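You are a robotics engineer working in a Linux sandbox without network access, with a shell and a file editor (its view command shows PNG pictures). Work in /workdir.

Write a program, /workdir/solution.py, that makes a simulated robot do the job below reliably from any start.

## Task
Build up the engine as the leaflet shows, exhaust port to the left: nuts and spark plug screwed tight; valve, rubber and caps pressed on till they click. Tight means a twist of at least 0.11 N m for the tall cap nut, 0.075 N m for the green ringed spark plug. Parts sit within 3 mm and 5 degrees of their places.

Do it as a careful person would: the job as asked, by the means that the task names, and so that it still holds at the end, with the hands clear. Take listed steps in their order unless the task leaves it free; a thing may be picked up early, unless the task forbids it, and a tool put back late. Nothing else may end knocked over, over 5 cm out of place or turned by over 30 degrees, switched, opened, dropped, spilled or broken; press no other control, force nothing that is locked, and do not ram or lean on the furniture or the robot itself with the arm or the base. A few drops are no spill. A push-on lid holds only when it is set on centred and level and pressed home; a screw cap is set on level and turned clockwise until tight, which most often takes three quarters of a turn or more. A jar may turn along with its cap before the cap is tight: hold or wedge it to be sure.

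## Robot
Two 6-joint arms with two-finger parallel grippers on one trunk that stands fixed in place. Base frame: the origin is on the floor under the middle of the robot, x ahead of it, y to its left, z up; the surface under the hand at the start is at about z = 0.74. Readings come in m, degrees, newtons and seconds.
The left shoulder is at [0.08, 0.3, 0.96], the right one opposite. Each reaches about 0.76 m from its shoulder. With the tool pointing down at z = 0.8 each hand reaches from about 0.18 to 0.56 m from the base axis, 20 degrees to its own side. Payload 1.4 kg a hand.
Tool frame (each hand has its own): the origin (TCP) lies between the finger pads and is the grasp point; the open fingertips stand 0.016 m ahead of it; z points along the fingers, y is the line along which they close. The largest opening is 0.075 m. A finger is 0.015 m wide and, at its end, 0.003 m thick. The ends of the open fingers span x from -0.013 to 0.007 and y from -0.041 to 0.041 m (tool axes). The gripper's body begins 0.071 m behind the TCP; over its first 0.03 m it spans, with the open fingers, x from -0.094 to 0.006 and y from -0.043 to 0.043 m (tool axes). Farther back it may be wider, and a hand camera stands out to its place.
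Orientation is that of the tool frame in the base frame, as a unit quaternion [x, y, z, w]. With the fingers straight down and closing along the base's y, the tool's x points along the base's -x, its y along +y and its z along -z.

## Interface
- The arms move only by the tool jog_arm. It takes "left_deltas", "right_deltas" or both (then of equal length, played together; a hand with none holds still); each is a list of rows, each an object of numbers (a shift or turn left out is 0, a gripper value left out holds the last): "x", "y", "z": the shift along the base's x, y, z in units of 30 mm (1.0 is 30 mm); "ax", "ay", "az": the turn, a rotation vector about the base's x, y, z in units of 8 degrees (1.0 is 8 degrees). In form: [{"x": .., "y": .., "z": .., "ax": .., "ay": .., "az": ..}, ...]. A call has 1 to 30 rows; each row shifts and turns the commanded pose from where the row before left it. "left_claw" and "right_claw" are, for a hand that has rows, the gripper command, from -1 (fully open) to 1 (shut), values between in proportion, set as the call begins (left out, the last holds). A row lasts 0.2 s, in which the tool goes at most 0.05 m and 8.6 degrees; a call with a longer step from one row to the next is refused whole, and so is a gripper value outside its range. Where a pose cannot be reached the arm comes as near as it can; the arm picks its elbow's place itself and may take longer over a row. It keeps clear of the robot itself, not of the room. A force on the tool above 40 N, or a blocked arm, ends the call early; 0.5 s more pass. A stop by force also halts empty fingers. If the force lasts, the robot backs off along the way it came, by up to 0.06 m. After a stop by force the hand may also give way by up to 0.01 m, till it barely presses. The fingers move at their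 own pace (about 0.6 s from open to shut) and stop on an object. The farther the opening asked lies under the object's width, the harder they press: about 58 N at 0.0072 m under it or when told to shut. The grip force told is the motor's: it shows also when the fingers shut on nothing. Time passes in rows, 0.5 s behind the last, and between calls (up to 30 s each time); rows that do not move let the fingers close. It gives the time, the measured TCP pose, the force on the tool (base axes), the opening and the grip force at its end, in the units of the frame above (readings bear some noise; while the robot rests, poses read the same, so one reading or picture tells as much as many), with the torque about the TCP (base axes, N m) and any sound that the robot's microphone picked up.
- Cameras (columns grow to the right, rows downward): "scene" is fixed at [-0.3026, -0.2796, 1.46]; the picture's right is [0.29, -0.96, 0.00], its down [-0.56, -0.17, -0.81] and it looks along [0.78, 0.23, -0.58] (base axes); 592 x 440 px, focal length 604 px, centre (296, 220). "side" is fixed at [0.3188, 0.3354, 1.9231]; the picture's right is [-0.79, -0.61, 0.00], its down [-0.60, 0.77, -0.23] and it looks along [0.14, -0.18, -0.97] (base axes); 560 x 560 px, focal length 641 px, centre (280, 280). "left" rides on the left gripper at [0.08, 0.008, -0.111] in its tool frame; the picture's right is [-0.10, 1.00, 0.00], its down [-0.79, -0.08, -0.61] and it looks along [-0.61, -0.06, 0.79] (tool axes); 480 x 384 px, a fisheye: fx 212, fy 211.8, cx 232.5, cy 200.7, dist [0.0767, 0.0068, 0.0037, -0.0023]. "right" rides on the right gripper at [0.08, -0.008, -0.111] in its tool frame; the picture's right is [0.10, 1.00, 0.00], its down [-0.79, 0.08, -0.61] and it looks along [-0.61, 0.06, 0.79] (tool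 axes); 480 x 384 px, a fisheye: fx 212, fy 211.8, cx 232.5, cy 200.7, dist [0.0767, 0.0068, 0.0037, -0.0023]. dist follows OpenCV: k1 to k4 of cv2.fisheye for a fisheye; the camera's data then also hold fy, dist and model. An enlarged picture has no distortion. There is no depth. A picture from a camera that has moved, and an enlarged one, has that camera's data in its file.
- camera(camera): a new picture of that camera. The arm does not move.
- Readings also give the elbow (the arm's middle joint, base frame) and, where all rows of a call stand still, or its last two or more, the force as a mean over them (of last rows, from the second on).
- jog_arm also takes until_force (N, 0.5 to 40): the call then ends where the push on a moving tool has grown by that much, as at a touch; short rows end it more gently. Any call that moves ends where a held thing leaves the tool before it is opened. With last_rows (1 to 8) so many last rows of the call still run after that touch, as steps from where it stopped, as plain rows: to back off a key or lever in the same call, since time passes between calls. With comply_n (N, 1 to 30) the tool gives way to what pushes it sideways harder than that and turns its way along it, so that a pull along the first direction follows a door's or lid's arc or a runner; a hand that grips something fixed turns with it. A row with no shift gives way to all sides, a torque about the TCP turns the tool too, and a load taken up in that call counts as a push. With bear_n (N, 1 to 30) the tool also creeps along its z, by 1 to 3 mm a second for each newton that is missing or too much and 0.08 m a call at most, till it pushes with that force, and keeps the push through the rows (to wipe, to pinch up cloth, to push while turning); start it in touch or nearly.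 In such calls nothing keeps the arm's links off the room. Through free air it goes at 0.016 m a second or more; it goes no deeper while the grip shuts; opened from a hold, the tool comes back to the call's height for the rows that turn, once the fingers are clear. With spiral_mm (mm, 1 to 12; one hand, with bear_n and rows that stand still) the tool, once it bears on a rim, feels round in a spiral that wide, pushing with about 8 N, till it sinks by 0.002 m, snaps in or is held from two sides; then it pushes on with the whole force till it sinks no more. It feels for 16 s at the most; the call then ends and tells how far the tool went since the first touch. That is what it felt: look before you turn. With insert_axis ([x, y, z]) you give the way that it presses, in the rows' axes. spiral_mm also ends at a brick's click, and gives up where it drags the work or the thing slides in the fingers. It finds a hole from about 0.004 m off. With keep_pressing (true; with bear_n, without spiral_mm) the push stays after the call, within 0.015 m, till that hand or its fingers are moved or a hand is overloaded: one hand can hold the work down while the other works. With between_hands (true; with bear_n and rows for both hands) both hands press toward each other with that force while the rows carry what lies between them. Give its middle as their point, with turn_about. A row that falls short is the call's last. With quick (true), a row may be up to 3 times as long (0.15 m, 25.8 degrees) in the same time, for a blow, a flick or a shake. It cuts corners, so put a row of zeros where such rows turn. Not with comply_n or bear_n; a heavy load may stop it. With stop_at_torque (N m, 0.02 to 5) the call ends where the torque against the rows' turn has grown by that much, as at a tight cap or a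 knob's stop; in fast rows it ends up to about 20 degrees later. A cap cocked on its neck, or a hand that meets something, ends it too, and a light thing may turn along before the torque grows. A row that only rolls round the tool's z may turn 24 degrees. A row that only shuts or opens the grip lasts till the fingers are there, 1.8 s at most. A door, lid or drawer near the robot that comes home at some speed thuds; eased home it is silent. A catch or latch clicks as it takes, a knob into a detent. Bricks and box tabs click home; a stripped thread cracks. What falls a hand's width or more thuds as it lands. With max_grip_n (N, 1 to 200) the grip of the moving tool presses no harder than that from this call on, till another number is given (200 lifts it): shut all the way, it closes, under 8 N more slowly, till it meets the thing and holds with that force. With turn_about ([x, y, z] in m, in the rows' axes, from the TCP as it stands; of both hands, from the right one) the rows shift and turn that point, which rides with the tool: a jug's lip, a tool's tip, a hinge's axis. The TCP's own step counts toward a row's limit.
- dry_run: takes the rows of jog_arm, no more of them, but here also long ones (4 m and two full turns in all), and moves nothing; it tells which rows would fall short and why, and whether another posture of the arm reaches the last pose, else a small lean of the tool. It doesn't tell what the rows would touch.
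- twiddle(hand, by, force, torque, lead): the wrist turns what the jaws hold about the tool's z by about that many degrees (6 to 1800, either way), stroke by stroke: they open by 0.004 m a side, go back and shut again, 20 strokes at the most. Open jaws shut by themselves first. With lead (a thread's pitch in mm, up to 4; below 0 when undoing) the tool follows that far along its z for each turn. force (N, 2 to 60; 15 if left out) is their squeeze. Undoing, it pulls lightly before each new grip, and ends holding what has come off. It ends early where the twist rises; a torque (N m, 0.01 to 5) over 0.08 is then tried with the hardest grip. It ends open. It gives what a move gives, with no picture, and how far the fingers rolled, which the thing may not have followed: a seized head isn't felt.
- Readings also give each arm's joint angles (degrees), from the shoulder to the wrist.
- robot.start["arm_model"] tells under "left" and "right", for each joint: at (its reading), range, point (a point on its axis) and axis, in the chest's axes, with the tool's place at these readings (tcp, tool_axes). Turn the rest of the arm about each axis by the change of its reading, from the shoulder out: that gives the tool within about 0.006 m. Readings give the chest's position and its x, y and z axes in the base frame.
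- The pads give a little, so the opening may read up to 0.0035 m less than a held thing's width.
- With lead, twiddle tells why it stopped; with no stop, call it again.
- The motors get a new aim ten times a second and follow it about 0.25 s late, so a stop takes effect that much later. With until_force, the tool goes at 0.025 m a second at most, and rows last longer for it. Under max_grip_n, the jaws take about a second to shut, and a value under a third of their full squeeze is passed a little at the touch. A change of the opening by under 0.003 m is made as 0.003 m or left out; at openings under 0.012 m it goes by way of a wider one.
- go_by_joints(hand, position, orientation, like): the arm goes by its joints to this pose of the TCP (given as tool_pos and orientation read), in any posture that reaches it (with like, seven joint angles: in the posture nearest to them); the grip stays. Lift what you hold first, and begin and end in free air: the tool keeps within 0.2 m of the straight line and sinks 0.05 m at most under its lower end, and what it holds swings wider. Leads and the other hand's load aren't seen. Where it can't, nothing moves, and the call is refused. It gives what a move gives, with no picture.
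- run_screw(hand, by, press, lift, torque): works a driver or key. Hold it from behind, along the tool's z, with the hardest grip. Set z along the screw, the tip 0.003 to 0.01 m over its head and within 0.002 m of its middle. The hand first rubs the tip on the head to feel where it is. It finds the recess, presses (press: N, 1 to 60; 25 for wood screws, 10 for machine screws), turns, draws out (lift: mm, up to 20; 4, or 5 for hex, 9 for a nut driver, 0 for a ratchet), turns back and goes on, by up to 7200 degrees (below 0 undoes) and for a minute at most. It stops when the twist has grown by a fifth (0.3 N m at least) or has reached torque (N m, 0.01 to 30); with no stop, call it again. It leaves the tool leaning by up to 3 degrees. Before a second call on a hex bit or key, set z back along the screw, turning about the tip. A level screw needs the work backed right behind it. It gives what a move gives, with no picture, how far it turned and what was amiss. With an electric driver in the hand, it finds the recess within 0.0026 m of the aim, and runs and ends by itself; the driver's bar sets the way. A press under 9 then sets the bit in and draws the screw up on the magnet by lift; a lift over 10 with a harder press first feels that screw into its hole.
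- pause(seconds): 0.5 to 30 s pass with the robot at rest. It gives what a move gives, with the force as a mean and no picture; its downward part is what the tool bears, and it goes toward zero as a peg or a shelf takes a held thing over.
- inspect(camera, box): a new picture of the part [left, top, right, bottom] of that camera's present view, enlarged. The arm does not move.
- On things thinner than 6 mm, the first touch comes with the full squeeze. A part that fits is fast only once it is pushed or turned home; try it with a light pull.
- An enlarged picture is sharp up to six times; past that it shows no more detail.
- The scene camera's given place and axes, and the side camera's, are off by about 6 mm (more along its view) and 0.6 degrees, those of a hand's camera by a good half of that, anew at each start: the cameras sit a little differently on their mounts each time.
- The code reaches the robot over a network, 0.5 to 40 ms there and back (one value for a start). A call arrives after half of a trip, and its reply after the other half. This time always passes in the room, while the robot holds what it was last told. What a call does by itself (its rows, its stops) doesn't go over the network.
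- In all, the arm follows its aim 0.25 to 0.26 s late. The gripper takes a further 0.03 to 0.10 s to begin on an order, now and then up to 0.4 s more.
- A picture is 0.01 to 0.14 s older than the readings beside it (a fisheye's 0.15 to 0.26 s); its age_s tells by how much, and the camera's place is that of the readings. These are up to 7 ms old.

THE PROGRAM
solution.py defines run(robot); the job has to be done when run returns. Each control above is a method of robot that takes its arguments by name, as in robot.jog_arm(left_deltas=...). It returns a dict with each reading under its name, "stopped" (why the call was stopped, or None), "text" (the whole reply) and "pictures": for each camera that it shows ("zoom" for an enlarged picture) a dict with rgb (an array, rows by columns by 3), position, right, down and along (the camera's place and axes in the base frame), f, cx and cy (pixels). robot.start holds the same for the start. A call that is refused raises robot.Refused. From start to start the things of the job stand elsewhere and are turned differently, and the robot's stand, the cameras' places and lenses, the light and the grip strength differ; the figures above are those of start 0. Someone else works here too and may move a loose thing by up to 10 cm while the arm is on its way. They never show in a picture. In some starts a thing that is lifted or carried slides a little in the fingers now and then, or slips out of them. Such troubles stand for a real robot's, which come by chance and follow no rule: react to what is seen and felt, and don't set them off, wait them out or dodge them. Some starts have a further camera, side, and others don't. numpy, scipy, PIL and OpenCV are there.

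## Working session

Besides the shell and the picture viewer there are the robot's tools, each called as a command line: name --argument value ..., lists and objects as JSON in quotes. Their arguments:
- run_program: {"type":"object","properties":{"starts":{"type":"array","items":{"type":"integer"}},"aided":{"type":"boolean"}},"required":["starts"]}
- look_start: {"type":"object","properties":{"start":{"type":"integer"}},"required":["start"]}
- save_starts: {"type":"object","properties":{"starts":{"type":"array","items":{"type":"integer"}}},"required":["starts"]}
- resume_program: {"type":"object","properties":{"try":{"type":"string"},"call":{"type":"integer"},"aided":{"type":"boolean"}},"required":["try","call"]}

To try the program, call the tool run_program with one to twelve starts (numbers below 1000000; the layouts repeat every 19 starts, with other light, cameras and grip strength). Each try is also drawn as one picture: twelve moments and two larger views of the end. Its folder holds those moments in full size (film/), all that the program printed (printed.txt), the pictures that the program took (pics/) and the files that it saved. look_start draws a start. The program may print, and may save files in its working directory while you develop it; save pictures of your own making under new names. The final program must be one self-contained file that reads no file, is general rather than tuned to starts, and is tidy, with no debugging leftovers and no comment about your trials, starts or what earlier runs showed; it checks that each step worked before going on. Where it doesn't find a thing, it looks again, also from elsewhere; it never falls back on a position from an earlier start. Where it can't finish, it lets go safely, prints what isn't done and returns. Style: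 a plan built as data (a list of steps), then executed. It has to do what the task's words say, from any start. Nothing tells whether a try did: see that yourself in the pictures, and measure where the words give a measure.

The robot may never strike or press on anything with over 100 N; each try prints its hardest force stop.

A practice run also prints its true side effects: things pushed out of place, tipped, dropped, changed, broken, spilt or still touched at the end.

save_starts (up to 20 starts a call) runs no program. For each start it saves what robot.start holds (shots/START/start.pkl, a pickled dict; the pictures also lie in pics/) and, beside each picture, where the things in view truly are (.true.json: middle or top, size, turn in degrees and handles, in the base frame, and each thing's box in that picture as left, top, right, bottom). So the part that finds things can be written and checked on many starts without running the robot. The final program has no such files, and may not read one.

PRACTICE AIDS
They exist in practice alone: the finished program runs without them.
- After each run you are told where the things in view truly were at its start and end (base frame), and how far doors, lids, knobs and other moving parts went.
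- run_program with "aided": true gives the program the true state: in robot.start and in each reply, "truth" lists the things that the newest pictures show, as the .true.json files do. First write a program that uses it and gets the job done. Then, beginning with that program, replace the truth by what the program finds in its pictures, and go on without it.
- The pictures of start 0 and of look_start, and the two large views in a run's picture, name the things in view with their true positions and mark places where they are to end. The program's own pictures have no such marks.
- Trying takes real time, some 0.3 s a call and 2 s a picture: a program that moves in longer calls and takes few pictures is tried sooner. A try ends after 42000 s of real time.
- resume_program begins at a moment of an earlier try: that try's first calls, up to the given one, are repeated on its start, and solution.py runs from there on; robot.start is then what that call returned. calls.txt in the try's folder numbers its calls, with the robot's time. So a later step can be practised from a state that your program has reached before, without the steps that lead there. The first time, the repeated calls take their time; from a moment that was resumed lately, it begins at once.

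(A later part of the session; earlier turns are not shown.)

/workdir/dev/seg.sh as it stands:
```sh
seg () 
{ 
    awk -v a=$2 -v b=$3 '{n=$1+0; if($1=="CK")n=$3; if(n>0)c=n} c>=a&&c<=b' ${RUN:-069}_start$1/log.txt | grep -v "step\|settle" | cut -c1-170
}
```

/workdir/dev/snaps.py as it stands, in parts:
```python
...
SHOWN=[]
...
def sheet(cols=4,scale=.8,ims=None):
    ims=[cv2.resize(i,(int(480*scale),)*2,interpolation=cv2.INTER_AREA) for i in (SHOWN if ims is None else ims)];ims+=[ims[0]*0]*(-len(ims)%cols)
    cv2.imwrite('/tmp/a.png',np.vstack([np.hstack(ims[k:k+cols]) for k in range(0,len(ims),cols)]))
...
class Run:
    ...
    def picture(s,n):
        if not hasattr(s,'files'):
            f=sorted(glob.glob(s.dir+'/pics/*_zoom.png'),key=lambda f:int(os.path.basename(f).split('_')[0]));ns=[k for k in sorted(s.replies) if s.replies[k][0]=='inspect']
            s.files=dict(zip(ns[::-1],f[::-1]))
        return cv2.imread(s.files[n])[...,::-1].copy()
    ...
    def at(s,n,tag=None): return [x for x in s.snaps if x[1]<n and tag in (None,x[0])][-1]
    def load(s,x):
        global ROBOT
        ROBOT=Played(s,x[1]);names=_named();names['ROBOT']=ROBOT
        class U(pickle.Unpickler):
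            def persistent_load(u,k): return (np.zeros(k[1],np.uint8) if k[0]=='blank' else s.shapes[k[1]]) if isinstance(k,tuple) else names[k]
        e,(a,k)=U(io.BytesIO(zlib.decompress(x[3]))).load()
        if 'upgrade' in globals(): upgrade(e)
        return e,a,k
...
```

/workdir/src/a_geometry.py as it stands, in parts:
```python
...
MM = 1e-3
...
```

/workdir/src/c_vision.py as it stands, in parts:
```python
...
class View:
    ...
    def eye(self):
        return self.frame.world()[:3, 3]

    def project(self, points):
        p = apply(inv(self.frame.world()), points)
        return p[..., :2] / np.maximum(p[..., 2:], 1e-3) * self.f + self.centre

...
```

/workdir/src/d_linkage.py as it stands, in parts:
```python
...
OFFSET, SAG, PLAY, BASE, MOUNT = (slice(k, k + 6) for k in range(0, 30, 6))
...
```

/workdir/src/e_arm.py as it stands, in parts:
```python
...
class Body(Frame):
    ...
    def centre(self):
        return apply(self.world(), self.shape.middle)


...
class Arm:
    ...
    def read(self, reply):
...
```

```bash
cd /workdir/dev; cat > t77.py <<'EOF'
exec(open('snaps.py').read())
R=Run('069_start20')
for n in (801,803,905,907):
    e,a,k=R.load(R.at(n,'examine'));arm,p=a[:2]
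    v=arm.picture(p.centre(),p.shape.radius+(0.012 if n in(801,905) else .004));im=v.rgb[...,::-1].copy()
    for x,c in ((150,(0,255,0)),(155,(0,255,255)),(160,(0,0,255))):
        P=np.array([(x,y,850) for y in np.arange(-300,100,.5)])*MM
        for u,w in v.project(P):
            if abs(u)<2000 and abs(w)<2000: cv2.circle(im,(int(u),int(w)),1,c,-1)
    SHOWN.append(im);print(v.eye()*1000,p.centre()*1000,arm.linkage.errors[BASE]*1000)
sheet(4,.6)
EOF
python3 t77.py
```

```text
[ 135.55 -172.41  971.11] [ 192.59 -133.5   756.3 ] [  4.7    3.06   0.16   0.61 -18.33   0.  ]
[ 134.6  -175.19  925.56] [ 193.44 -134.04  756.38] [  4.7    3.06   0.16   0.61 -18.33   0.  ]
[ 128.89 -109.69  969.36] [194.97 -83.77 756.27] [  4.7    3.06   0.16   0.61 -18.33   0.  ]
[ 126.77 -109.88  925.93] [194.63 -84.19 756.12] [  4.7    3.06   0.16   0.61 -18.33   0.  ]
```

View /tmp/a.png

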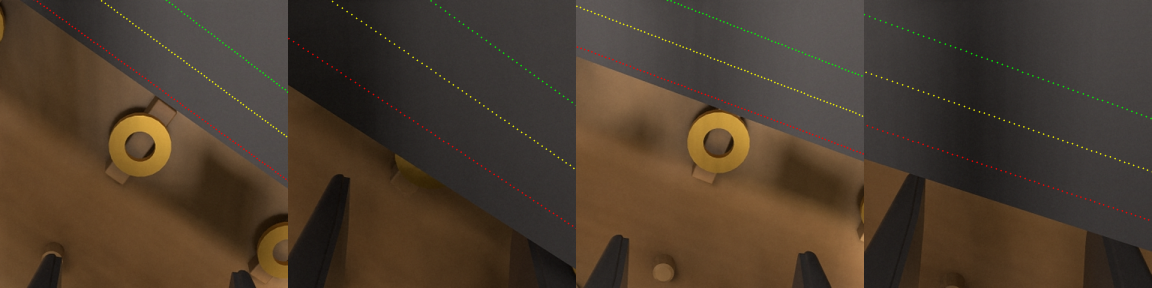

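```bash
cd /workdir/runs; . ../dev/seg.sh; seg 33 238 282 | cut -c1-200; seg 34 272 318 | cut -c1-200; seg 25 100 131;  for s in 24 36 33; do grep "^found" 069_start$s/log.txt | sed "s/[()',]//g; s/\.0\b//g" | cut -c1-1100; done
```

```text
CK call 239 t 263 cpu 50 placed valve
240 lock right [0.91] [ 0.02 -1.11  0.04 -0.02  0.15 -0.08]
241 locate valve [0.86 0.48 0.36 0.33] [-0.36 -0.19  0.38 -0.05  0.09 -0.29]
241 standing 0.41 True
CK call 241 t 263 cpu 50 done 2 valve
249 look at rubber [(array([-0.73,  0.14,  0.23,  0.02,  0.18, -0.08]), 1.14)]
249 plan rubber 0.56 [('right', 'hold 14 lean -12', 'skew 0', 51, [0.09, -0.0, 0.1], 1.0)]
rubber: the right arm was stopped: out of reach
CK call 252 t 279 cpu 51 trouble
262 look at rubber [(array([-0.01,  0.46,  0.01, -0.08,  0.06,  0.02]), 1.16)]
262 plan rubber 1.27 [('right', 'hold 12 lean -24', 'skew 0', 51, [0.09, -0.0, 0.1], 1.0)]
rubber: the right arm was stopped: out of reach
CK call 265 t 298 cpu 53 trouble
275 look at rubber [(array([-0.31,  0.63,  0.01, -0.06, -0.22,  0.01]), 1.16)]
275 plan rubber 2.14 [('right', 'hold 14 lean -12', 'skew 0', 51, [0.09, -0.0, 0.1], 1.0)]
279 level [ 0.1   0.08 -0.62  0.04 -0.14  0.01]
280 examine rubber 0.66 [ 0.46 -0.43  0.18 -0.07 -0.2   0.06]
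rubber: the right arm was stopped: out of reach
CK call 281 t 313 cpu 54 trouble
FAILED [(2, 'rubber')]
CK call 272 t 291 cpu 55 placed valve
273 lock right [0.94] [ 0.72  0.59 -0.33  0.16 -0.11 -0.38]
274 locate valve [0.91 0.91 0.39 0.4 ] [-0.58  0.47  1.36 -0.1   0.13 -0.21]
274 standing 1.41 True
CK call 274 t 291 cpu 55 done 2 valve
282 look at rubber [(array([ 0.66, -0.41,  0.18, -0.04, -0.05, -3.41]), 1.12)]
282 plan rubber 0.33 [('right', 'hold 15 lean -6', 'skew 0', 51, [0.09, -0.0, 0.1], 1.0)]
286 level [-0.51  1.62 -1.42  0.22  0.15 -0.2 ]
287 examine rubber 0.60 [ -0.86   0.51  -0.29   0.04   0.01 -11.91]
289 examine rubber 0.32 [ 0.72  1.31  0.93 -0.05 -0.04  3.22]
290 examine rubber 0.31 [ 0.83  1.49  0.23  0.03  0.17 11.99]
rubber: the rubber is not where it was
CK call 290 t 310 cpu 57 trouble
298 look at rubber [(array([ 0.98, -0.32,  0.37, -0.01, -0.24, 11.92]), 1.17)]
298 plan rubber 0.79 [('right', 'hold 11 lean -30', 'skew 0', 51, [0.09, -0.0, 0.1], 1.0)]
rubber: the right arm was stopped: out of reach
CK call 301 t 324 cpu 58 trouble
311 look at rubber [(array([-0.13, -0.15,  0.09, -0.18, -0.03,  0.  ]), 1.19)]
311 plan rubber 1.43 [('right', 'hold 15 lean -6', 'skew 0', 51, [0.09, -0.0, 0.1], 1.0)]
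315 level [-1.17 -0.6   0.34 -0.02 -0.01 -0.09]
316 examine rubber 0.54 [ -0.75   0.94  -0.44   0.46  -0.32 -12.23]
318 examine rubber 0.31 [-0.63  1.06 -0.06 -0.09 -0.05  5.88]
rubber: the rubber is not where it was
CK call 318 t 342 cpu 59 trouble
FAILED [(2, 'rubber')]
CK call 101 t 91 cpu 36 surveyed
found [('board', [10.0, -153.0, 8.0], 0, 1.07), ('block', [348.0, -18.0, 14.0], 0, 1.04), ('base gasket', [-207.0, -180.0, 15.0], 0, 1.1), ('head gasket', [-327.0, -173.0
107 look at oil cap [(array([-1.39, -5.82,  0.36, -0.22,  0.08,  1.16]), 1.23)]
107 plan oil cap 4.91 [('right', 'hold 23 lean 17', 'skew 15', 48, [0.14, -0.01, 0.08], 1.0)]
111 level [ 1.54  0.39 -1.49  0.2  -0.   -0.  ]
112 examine oil cap 0.97 [ 0.68  0.02 -0.39  0.09 -0.36 -5.85]
114 examine oil cap 0.88 [-0.35  0.25  0.84  0.09  0.01 -6.53]
oil cap: the right arm was stopped: out of reach
CK call 115 t 146 cpu 42 trouble
122 look at oil cap [(array([-0.11, -0.14, -0.45, -0.04,  0.3 , 10.97]), 1.25)]
122 plan oil cap 5.19 [('right', 'hold 23 lean 17', 'skew 15', 48, [0.14, -0.01, 0.08], 1.0)]
126 level [ 0.23 -0.01  0.04  0.01 -0.01 -0.  ]
127 examine oil cap 0.99 [ 0.46  0.07 -0.31  0.06 -0.27 -5.98]
129 examine oil cap 0.90 [-0.6  -0.08  0.79 -0.05  0.01 -6.81]
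oil cap: the right arm was stopped: out of reach
CK call 130 t 167 cpu 48 trouble
found [block [331 10 14] 0 1.12 board [11 -155 7] 0 1.08 base gasket [-228 -149 15] 0 1.09 head gasket [-346 -131 15] 0 1.11 rack [-287 -139 7] 0 0.99 barrel [-123 27 37] 0 1.09 head [-315 6 16] 0 1.02 leaflet [-176 283 133] 0 1.05 oil cap [221 -93 12] 0 1.19 washer [-64 -182 16] 0 1.14 washer [-14 -182 16] 0 1.13 washer [36 -182 16] 0 1.12 washer [85 -181 16] 0 1.11 plug cap [316 -134 10] 90 1.24 valve [283 220 22] 0 1.16 rubber [294 128 15] 0 1.13 plug [173 134 10] 90 0.99 nut [48 -235 6] 90 1.12 nut [-104 -129 15] 90 1.11 nut [93 -114 14] 90 1.11 nut [-21 -88 7] 90 1.1 dowel [98 126 8] 0 1.1 dowel [172 -215 8] 0 1.08]
found [board [10 -155 7] 0 1.08 block [330 -74 14] 0 0.91 base gasket [-215 -117 15] 0 1.1 head gasket [-336 -122 15] 0 1.1 rack [-275 -119 7] 0 0.99 barrel [-220 10 36] 1 1.2 head [-410 -12 16] 0 1.11 leaflet [-227 286 133] 0 1.07 oil cap [223 -134 12] 180 1.13 washer [-15 -182 16] 0 1.13 washer [-65 -182 16] 0 1.12 washer [85 -182 16] 0 1.09 washer [35 -182 16] 0 1.04 plug cap [227 -185 10] 90 1.15 valve [257 220 22] 0 1.14 rubber [195 -117 15] 0 1.11 plug [140 99 10] 97 0.96 nut [101 -72 12] 90 1.2 nut [-173 -197 7] 89 1.18 nut [28 -231 6] 90 1.14 nut [-9 -216 11] 73 1.11 dowel [-130 -84 8] 0 1.1 dowel [41 -91 8] 0 1.06]
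found [block [353 65 14] 0 1.18 board [37 -176 7] 0 1.1 base gasket [-184 -146 15] 0 1.08 head gasket [-304 -133 15] 0 1.14 rack [-243 -139 7] 0 1 barrel [-207 15 37] 0 1.23 head [-353 36 16] 0 1.07 leaflet [-153 250 133] 0 1.12 oil cap [219 -20 13] 90 1.17 washer [11 -202 16] 0 1.12 washer [-39 -199 16] 0 1.12 washer [111 -207 16] 0 1.02 washer [61 -204 16] 0 1.02 plug cap [170 127 10] 90 1.22 rubber [360 -73 15] 0 1.16 valve [146 193 22] 0 1.13 plug [300 160 10] 98 1.01 nut [4 -108 6] 90 1.14 nut [-74 50 12] 90 1.14 nut [63 -85 10] 74 1.13 nut [120 -136 14] 90 1.13 dowel [26 98 8] 1 1.11 dowel [-424 -165 8] 0 1.11]
```

```bash
cd /workdir; cat src/gr_finder.py; grep -n "def covers" -A6 src/f_start.py; grep -n "def hides" -A22 src/a_geometry.py; cd runs; . ../dev/seg.sh; seg 24 100 450 | grep -v "^found"| cut -c1-150 | head -20
```

```text
# ---------------------------------------------------------------- telling things by their colour and outline

# Redness, yellowness and brightness, each less that of the bench.
HUES = [("bench", 0, 0, -0.15), ("grey", -0.2, -0.15, 0), ("grey", -0.05, 0, -1.5), ("wood", 0.03, 0.21, 0.1),
        ("wood", -0.02, 0.09, 0.65), ("yellow", 0.03, 0.5, 0), ("copper", 0.29, 0.33, 0), ("copper", 0.15, 0.15, 0.7),
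        ("green", -0.6, 0.1, 0), ("red", 0.35, -0.08, -0.1), ("scarlet", 0.85, 0.1, -0.1)]
HUE_SCALE = np.array([9, 9, 1.3], np.float32)


def fill(canvas, pixels):
    outline = cv2.convexHull(np.round(np.clip(pixels, -2e4, 2e4) * 8).astype(np.int32))
    cv2.fillConvexPoly(canvas, outline, 1, shift=3)


def bench_tint(views, cells):
    """The commonest colour that these views show at points of the bench."""
    samples = []
    for view in views:
        shown = cells[view.inside(view.project(cells))]
        columns, rows = view.project(shown[unhidden(view.eye(), shown, view.covers)]).astype(int).T
        samples.append(tint(view.soft[rows, columns]))
    samples = np.vstack(samples)
    samples = samples[thinned(len(samples), 1500)]
    alike = np.linalg.norm(samples[:, None, :2] - samples[:, :2], axis=2) < 0.06
    warm = samples[:, :2].sum(1) > np.quantile(samples[:, :2].sum(1), 0.1) + 0.15
    return np.median(samples[alike[np.argmax(alike.sum(1) * (0.3 + warm))]], axis=0)


def hue_shares(rgb, bench):
    """For each named colour: how surely, out of 255, each pixel has it."""
    colour, named = tint(rgb) - np.float32(bench), collections.defaultdict(float)
    apart = np.array([np.sum(((colour - np.float32(hue[1:])) * HUE_SCALE) ** 2, -1) for hue in HUES])
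    shares = np.exp(apart.min(0) - apart)
    for hue, share in zip(HUES, shares / shares.sum(0)):
        named[hue[0]] += share
    return {name: np.uint8(255 * share + 0.5) for name, share in named.items()}


class Chart:
    """A view at half size, sorted by colour, with masks for what is accounted for."""

    def __init__(self, view, room):
        self.view = view
        self.shares = hue_shares(cv2.resize(view.soft, None, fx=0.5, fy=0.5, interpolation=cv2.INTER_AREA), view.arm.bench)
        self.masks = collections.defaultdict(self.blank)
        self.paint(self.masks["bench"], apply(room.engine.T, level(list(itertools.product(*zip(*BENCH))), 0)))
        for *centre, radius in view.limbs:
            self.paint(self.masks["blind"], centre + radius * 1.3 * np.vstack([np.eye(3), -np.eye(3)]))
        for body in view.covers + [room.trunk] + room.bodies:
            self.add(body)

    def blank(self):
        return np.zeros(self.shares["bench"].shape, np.uint8)

    def pixels(self, points):
        return (self.view.project(points) - 0.5) / 2

    def paint(self, canvas, points):
        """Fill the outline of the convex solid with these corners, as far as it is ahead of the camera."""
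        camera = self.view.frame.world()
        depth = (points - camera[:3, 3]) @ camera[:3, 2] - 0.01
        near, far = points[depth <= 0], points[depth > 0]
        share = depth[depth > 0, None] / (depth[depth > 0, None] - depth[depth <= 0])
        if len(far):
            cuts = far[:, None] + share[..., None] * (near - far[:, None])
            fill(canvas, self.pixels(np.vstack([far, cuts.reshape(-1, 3)])))

    def add(self, body):
        T = body.world()
        for corners, colour in zip(body.shape.hulls, body.shape.colours):
            self.paint(self.masks[colour if colour in ("wood", "red") else "blind"], apply(T, corners))

    def evidence(self, hues):
        """Up to 0.5 where a thing of these colours shows, down to -0.5 where it does not."""
        wide, narrow = ({name: change(self.masks[name], np.ones((5, 5), np.uint8)) for name in ("wood", "red", "blind")}
                        for change in (cv2.dilate, cv2.erode))
        share = sum(self.shares[hue] / 255 * (1 - wide.get(hue, 0)) for hue in hues)
        if hues is GREY:
            share = share + self.shares["bench"] / 510 * (narrow["wood"] | narrow["red"])
        return np.where(wide["blind"] | (1 - self.masks["bench"]), -0.04, share - 0.5).astype(np.float32)

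    def shows(self, points):
        """The share of the points that are in plain sight."""
        inside = self.view.inside(self.view.project(points))
        columns, rows = np.round(self.pixels(points[inside])).astype(int).T
        return np.sum(self.masks["blind"][rows, columns] == 0) / len(points)


class Finder:
    """Finds things in a set of views, and adds them to the room."""

    def __init__(self, room, views):
        self.room, self.charts = room, [Chart(view, room) for view in views]
        self.hands = list(dict.fromkeys(view.frame.parent for view in views))

    def add(self, body):
        self.room.bodies.append(body)
        for chart in self.charts:
            chart.add(body)

    def best_charts(self, point, radius, most=3):
        """The charts, one for each place of the camera, that show a ball best."""
        ring, worths = point + level(np.vstack([polygon(0.75 * radius, 8), [0, 0]]), 0), {}
        for chart in self.charts:
            share, view = chart.shows(ring), chart.view
            worth = share ** 3 / max(view.pixel_size(point), radius / 100) * unit(view.eye() - point)[2]
            if share > 0.3 and worth > worths.get(view.frame.parent, (0,))[0]:
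                worths[view.frame.parent] = worth, chart
        ranked = sorted(worths.values(), key=lambda item: -item[0])
        return [chart for worth, chart in ranked[:most] if worth > 0.2 * ranked[0][0]]

    def spots(self, sort, most):
        """Where there are patches of a sort's colour that could be a thing of that sort."""
        size, found = np.sort(sort.shape.high - sort.shape.low), []
        for chart in self.charts:
            patches = cv2.morphologyEx((chart.found > 0.1).astype(np.uint8), cv2.MORPH_OPEN, np.ones((2, 2), np.uint8))
            _, _, stats, middles = cv2.connectedComponentsWithStats(patches)
            for area, pixel in zip(stats[1:, 4], middles[1:] * 2 + 0.5):
                point = chart.view.on_level(pixel, TABLE + size[0] / 2)
                point = chart.view.on_level(pixel, self.room.floor(point[None])[0] + size[0] * 0.7)
                share = area * (2 * chart.view.pixel_size(point)) ** 2 / (size[1] * size[2])
                if 0.08 < share < 4 and area > 8:
                    found.append((min(share, 0.5, 1 / share) / chart.view.pixel_size(point) ** 0.3, point))
        spots, points, worth = [], np.array([point for _, point in found]), np.array([worth for worth, _ in found])
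        while len(spots) < most and worth.any():
            near = np.linalg.norm(points[:, None] - points, axis=2) < 0.004 + 0.4 * sort.shape.radius
            group = near[np.argmax(near @ worth * (worth > 0))] * worth
            spots.append(group @ points / group.sum())
            worth[group > 0] = 0
        return spots

    def weigh(self, charts, shape, poses, slack):
        """Shift each pose to where the shape's upper faces best cover its colour. Gives the areas and poses."""
        centre = np.mean([apply(T, shape.middle) for T in poses], 0)
        centre[2] = min(centre[2], TABLE + 0.045)
        cell = max(shape.radius / 16, 0.7 * MM)
        half, reach, patches, results = 26, math.ceil(slack / cell), [], []
        steps = np.arange(-half - reach, half + reach + 1) * cell
        grid = centre + np.stack(np.broadcast_arrays(steps, steps[:, None], 0.0), -1)
        for chart in charts:
            patch = cv2.remap(chart.found, chart.pixels(grid).astype(np.float32), None, cv2.INTER_LINEAR, borderValue=-0.04)
            patches.append(patch * np.float32(unit(chart.view.eye() - centre)[2] * cell ** 2 / len(charts)))
        ends = np.cumsum([len(hull) for hull in shape.hulls])[:-1]
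        for T in poses:
            corners, total = apply(T, shape.corners), 0
            upper = np.split(shape.distance(shape.corners + T[2, :3] * MM) > 0.3 * MM, ends)
            for chart, patch in zip(charts, patches):
                eye = chart.view.eye()
                flat = eye + (corners - eye) * (centre[2] - eye[2]) / np.minimum(corners[:, 2:] - eye[2], -0.02)
                whole, tops = np.zeros((2, 2 * half + 1, 2 * half + 1), np.uint8)
                for pixels, top in zip(np.split((flat - centre)[:, :2] / cell + half, ends), upper):
                    fill(whole, pixels)
                    if top.any():
                        fill(tops, pixels[top])
                total = total + cv2.matchTemplate(patch, np.float32(0.25 * whole + 0.75 * tops), cv2.TM_CCORR)
            area, shift = best_shift(total, cell)
            results.append((area, shifted(T, [*shift, 0])))
        return sorted(results, key=lambda result: -result[0])

    def candidates(self, charts, sort, spot):
        """The likeliest poses near a spot, each with the area that it accounts for and whether it lies flat."""
        shape, step = sort.shape, (5 if sort.shape.radius > 0.05 else 10) * DEG

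        def placed(rests, point, sink=0.0):
            poses = [shifted(T, point * [1, 1, 0]) for rest in rests for T in sort.turned(rest, step)]
            return [shifted(self.room.dropped(shape, T), (sort.lift - sink) * Z) for T in poses]

        def best(poses, slack):
            first = self.weigh(charts, shape, poses, slack)
            other = [item for item in first if angle(first[0][1][:3, 0] + 2 * first[0][1][:3, 2],
                                                     item[1][:3, 0] + 2 * item[1][:3, 2]) > 50 * DEG]
            return first[:1] + other[:1]

        found = []
        for rest in sort.rests:
            middle = spot
            for slack in (0.008 + 0.6 * shape.radius, 0.3 * shape.radius)[:1 + (shape.radius > 0.1)]:
                middle = apply(best(placed([rest], middle), slack)[0][1], shape.middle)
            for sink in {0.0, sort.lift}:
                found += [(area, T, True) for area, T in best(placed([rest], middle, sink), 0.2 * shape.radius)]
        middle = apply(max(found, key=lambda item: item[0])[1], shape.middle)
        floors = self.room.floor(middle + level(polygon(shape.radius, 12), 0))
        if sort.slants and floors.max() > TABLE:
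            found += [(area, T, False) for area, T in best(placed(sort.slants, middle), 0.3 * shape.radius)]
        if floors.max() > TABLE + 0.02:
            steep = [T for T in sort.rests + sort.slants if T[2, 2] > 0.7]
            for sink in (0.012, 0.027):
                found += [(area, T, False) for area, T in best(placed(steep, spot, sink), 0.6 * shape.radius)]
        return found

    def refine(self, charts, body, flat):
        """Fit a body's edges. Gives the share of them that were found, and their number."""
        views = [chart.view for chart in charts]
        hands, pairs = [view.frame.parent for view in views], [(view, body) for view in views]
        before, covers = [hand.T for hand in hands], self.room.bodies
        slack, tilt = 0.003 + 0.04 * body.shape.radius, (0.7 if flat else 8) * DEG
        body.doubt((slack, slack, 0.0003 if flat else 0.004), (tilt, tilt, 6 * DEG), np.eye(3))
        free = [body] + [hand.doubt(0.6 * MM, 1e-4) for hand in hands]
        fit(pairs, free, covers, slack, 200)
        results = np.array(fit(pairs, free, covers, MM, 200))
        for hand, T in zip(hands, before):
            hand.T = T
        return results[:, 0] @ results[:, 1] / max(results[:, 1].sum(), 1), results[:, 1].mean()

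    def clashes(self, body, others):
        inside = apply(body.T, (body.shape.skin[:, :3] + body.shape.middle) / 2)
        return any(np.mean(other.shape.distance(apply(inv(other.world()), inside)) < 0) > 0.05 for other in others)

    def judge(self, sort, spot, hint=None):
        """The best thing of a sort near a spot or at a hinted pose, or None."""
        charts, shape = self.best_charts(spot, sort.shape.radius), sort.shape
        if not charts:
            return None
        full = 0.35 * np.prod(np.sort(shape.high - shape.low)[1:])

        def tried(T, flat):
            body = Part(sort, T)
            match, count = self.refine(charts, body, flat)
            area = self.weigh(charts, shape, [body.T], 1e-6)[0][0] / full
            body.flat, body.merit = flat, 0.5 + (match - 0.5) * min(count / 50, 1) + 0.2 * np.clip(area, 0, 1.5) + 0.03 * flat
            body.support = (match - 0.4) * count ** 0.5 + 3 * area + 0.3 * flat
            trace('  cand', sort.name, apply(inv(self.room.engine.T), body.centre()) * 1000, angle(body.T[:3, 2], Z) / DEG, flat, area, match, count, body.merit, body.support)
            return body

        found = self.candidates(charts, sort, spot) if hint is None else [(1.0, hint, True)]
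        most = max(area for area, _, _ in found)
        bodies = [tried(T, flat) for area, T, flat in found if area > 0.25 * most > 0]
        solid = [body for body in self.room.bodies if body.name != "block"]
        bodies = [body for body in bodies if body.merit > 0.74 and not self.clashes(body, solid)]
        if bodies:
            best = max(bodies, key=lambda body: body.merit)
            twins = [best.T @ twin for twin in sort.twins]
            twins = [T for T in twins if not best.flat or any(abs(T[2, 2] - rest[2, 2]) < 0.1 for rest in sort.rests)]
            return max([best] + [tried(T, best.flat) for T in twins], key=lambda body: body.support)
        return None

    def find(self, wanted, hints=(), spots=None):
        """Look for things of sorts that share their colours; the list names a sort once for each thing.

        Hints are pairs of a sort and a pose at which it is likely to be. With spots, it looks only there."""
        wanted, found = list(wanted), []
        for chart in self.charts:
            chart.found = chart.evidence(wanted[0].hues)
        results = [self.judge(sort, apply(T, sort.shape.middle), T) for sort, T in hints if sort in wanted]
        results += [self.judge(sort, spot) for sort in dict.fromkeys(wanted)
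                    for spot in spots or self.spots(sort, 2 + 2 * len(wanted))]
        for body in sorted(filter(None, results), key=lambda body: -body.merit):
            if not self.clashes(body, found):
                trace(' found', body.name, apply(inv(self.room.engine.T), body.centre()) * 1000, angle(body.T[:3, 2], Z) / DEG, body.merit, body.kind in wanted)
            if body.kind in wanted and not self.clashes(body, found):
                wanted.remove(body.kind)
                found.append(body)
                self.add(body)
        return found

    def align(self, bodies):
        """Make the places of the camera agree with each other on the big things."""
        engine = self.room.engine
        pairs = [(chart.view, body) for body in [engine] + bodies
                 for chart in self.best_charts(body.centre(), 0.7 * body.shape.radius, len(self.hands))]
        free = [hand.doubt(1.5 * MM, 0.25 * DEG) for hand in self.hands]
        for body in bodies:
            body.T = pose((*body.T[:2, 3], TABLE), rot(Z * heading(body.T[:3, 0])))
            free.append(body.doubt((0.003, 0.003, 1e-5), (1e-5, 1e-5, 0.02)))
        fit(pairs, free, self.room.bodies, 4 * MM, 250)
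133:    def covers(self, arm):
134-        """What may hide things from an arm's camera."""
135-        return [body for body in self.room.bodies if body.name != "unknown"] + arm.other.cover()
136-
137-    def sight(self, arm, rough=False):
138-        """Take a picture of the engine and learn from it where the hand is. Tells whether that worked."""
139-        view = arm.picture(self.place(45, 0, 80), 0.15)
256:    def hides(self, eye, points, grow):
257-        way = points - eye
258-        share = np.clip(way @ (self.middle - eye) / np.sum(way * way, 1), 0, 1)
259-        near = np.linalg.norm(eye + share[:, None] * way - self.middle, axis=1) < self.radius + 2 * max(grow, 0)
260-        hidden = np.zeros(len(points), bool)
261-        if near.any():
262-            hidden[near] = self.entry(eye, points[near], grow).min(0) < 1
263-        return hidden
264-
265-    def distance(self, points):
266-        """About how far each point is outside the shape; below zero inside it."""
267-        heights = self.planes[:, :3] @ points.T.astype(np.float32) + self.planes[:, 3:]
268-        outside = np.maximum.reduceat(heights, self.first).min(0)
269-        return np.maximum(outside, self.bore * MM - np.hypot(*points[:, :2].T)) if self.bore else outside
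270-
271-    def gap(self, points, radii):
272-        """The least gap to a set of balls; gaps over 4 cm are only rough."""
273-        far = np.linalg.norm(points - np.clip(points, self.low, self.high), axis=1) - radii
274-        near = far < 0.04
275-        if near.any():
276-            far[near] = np.maximum(self.distance(points[near]) - radii[near], np.where(far[near] > 0, far[near], -1))
277-        return float(far.min())
278-
CK call 105 t 90 cpu 39 surveyed
111 look at oil cap []
143 look at oil cap []
191 look at oil cap []
237 look at oil cap []
oil cap: no oil cap is to be found
CK call 237 t 275 cpu 48 trouble
283 look at oil cap []
336 look at oil cap []
oil cap: no oil cap is to be found
CK call 336 t 385 cpu 55 trouble
396 look at oil cap []
448 look at oil cap []
oil cap: no oil cap is to be found
CK call 448 t 512 cpu 62 trouble
FAILED [(0, 'oil cap')]
```

```bash
cd /workdir; wc -l src/*.py
```

```text
   279 src/a_geometry.py
   262 src/b_shapes.py
   283 src/c_vision.py
   154 src/d_linkage.py
   513 src/e_arm.py
   187 src/f_start.py
   514 src/g_parts.py
   267 src/gr_finder.py
   166 src/gs_survey.py
   518 src/h_skills.py
    24 src/i_plan.py
   297 src/j_job.py
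  3464 total
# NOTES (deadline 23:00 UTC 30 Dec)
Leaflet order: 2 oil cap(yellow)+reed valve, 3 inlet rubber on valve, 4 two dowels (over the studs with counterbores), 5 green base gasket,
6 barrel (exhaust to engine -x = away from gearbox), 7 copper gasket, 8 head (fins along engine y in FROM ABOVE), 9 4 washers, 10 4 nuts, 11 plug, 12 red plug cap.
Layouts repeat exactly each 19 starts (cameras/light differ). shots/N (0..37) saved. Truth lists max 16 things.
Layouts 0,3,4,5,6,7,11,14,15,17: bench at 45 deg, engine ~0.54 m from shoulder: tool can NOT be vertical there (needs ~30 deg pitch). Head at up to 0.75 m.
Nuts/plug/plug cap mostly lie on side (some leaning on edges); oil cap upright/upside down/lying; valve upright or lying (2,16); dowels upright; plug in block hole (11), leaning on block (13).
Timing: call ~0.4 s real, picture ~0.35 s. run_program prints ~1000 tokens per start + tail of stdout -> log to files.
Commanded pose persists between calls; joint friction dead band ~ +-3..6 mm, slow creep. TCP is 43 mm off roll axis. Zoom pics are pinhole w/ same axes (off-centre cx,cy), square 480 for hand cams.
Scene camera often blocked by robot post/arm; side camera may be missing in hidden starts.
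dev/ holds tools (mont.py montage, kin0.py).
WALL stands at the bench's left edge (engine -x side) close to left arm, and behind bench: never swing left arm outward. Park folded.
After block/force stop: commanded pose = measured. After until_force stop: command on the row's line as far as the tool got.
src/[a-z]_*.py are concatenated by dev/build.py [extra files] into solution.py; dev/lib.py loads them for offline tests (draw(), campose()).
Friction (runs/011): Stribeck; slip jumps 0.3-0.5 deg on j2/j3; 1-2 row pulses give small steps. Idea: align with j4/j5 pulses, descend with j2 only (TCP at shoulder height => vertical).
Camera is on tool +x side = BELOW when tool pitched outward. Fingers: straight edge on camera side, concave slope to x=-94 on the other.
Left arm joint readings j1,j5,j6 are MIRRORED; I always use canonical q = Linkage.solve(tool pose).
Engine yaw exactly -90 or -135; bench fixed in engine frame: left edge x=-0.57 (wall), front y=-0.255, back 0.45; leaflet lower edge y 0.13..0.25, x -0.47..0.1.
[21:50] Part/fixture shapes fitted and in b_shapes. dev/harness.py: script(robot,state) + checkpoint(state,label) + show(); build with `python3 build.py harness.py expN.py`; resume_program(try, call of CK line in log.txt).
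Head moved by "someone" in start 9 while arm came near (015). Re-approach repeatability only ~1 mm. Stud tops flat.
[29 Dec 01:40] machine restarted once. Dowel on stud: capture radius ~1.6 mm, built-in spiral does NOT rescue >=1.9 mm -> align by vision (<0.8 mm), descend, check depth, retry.
dev/lay9.py: hard-coded layout 9 + plan() helper for physics tests. src/h_skills.py: take / line_up / insert.
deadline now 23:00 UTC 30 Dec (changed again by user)
[29 Dec] tracked command was 2.5 mm off (start offset/drift) -> anchor at start, after stops (both arms). Elbow 1.4 mm/deg when stretched. FT cannot give the lead. dev/snaps.py: Run('058').load/redo; harness SNAP=(run,n)
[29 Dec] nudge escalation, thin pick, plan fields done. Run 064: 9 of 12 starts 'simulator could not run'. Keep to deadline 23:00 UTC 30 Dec
[29 Dec 09:00] sandbox RAM 4 GB: survey peak cut 450->230 MB (12 parallel runs died). Fixed blind line_up (own camera cover). Gaskets: no skew, stopovers on rack. arm-arm margin 22 mm.
dev/t62.py (bash par.sh t62.py; ONLY=head) = offline feasibility; dev/vs.py RUN 612-638 cols scale = overlay sheet in /tmp/a.png. Resuming a resumed try diverged once (063).
[29 Dec 10:00] gearbox model refitted (false edges caused mis-lock); line_up takes wide+close; shake when stuck; watcher search unlimited; dev main continues past failed steps. ~1.2 s real per call, starts run in parallel
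[29 Dec 13:10] run 066 analysis: watcher arm creeps 3 mm (must re-read both arms); dowel tilt mirror ambiguity; strokes drift 0.4 mm each till fingers miss. dev/scr.py RUN = screw digest; . dev/seg.sh; seg START a b (066 log segment). A 12-start batch = 3 h.
[29 Dec 14:00] upside-down oil cap: let go tipped at 108 deg. screw code verified (068). Batch 069 = starts 20-37
[29 Dec] batch 069: 21,28,30,37 whole job OK (first successes); 22 nut flagged but seated
```

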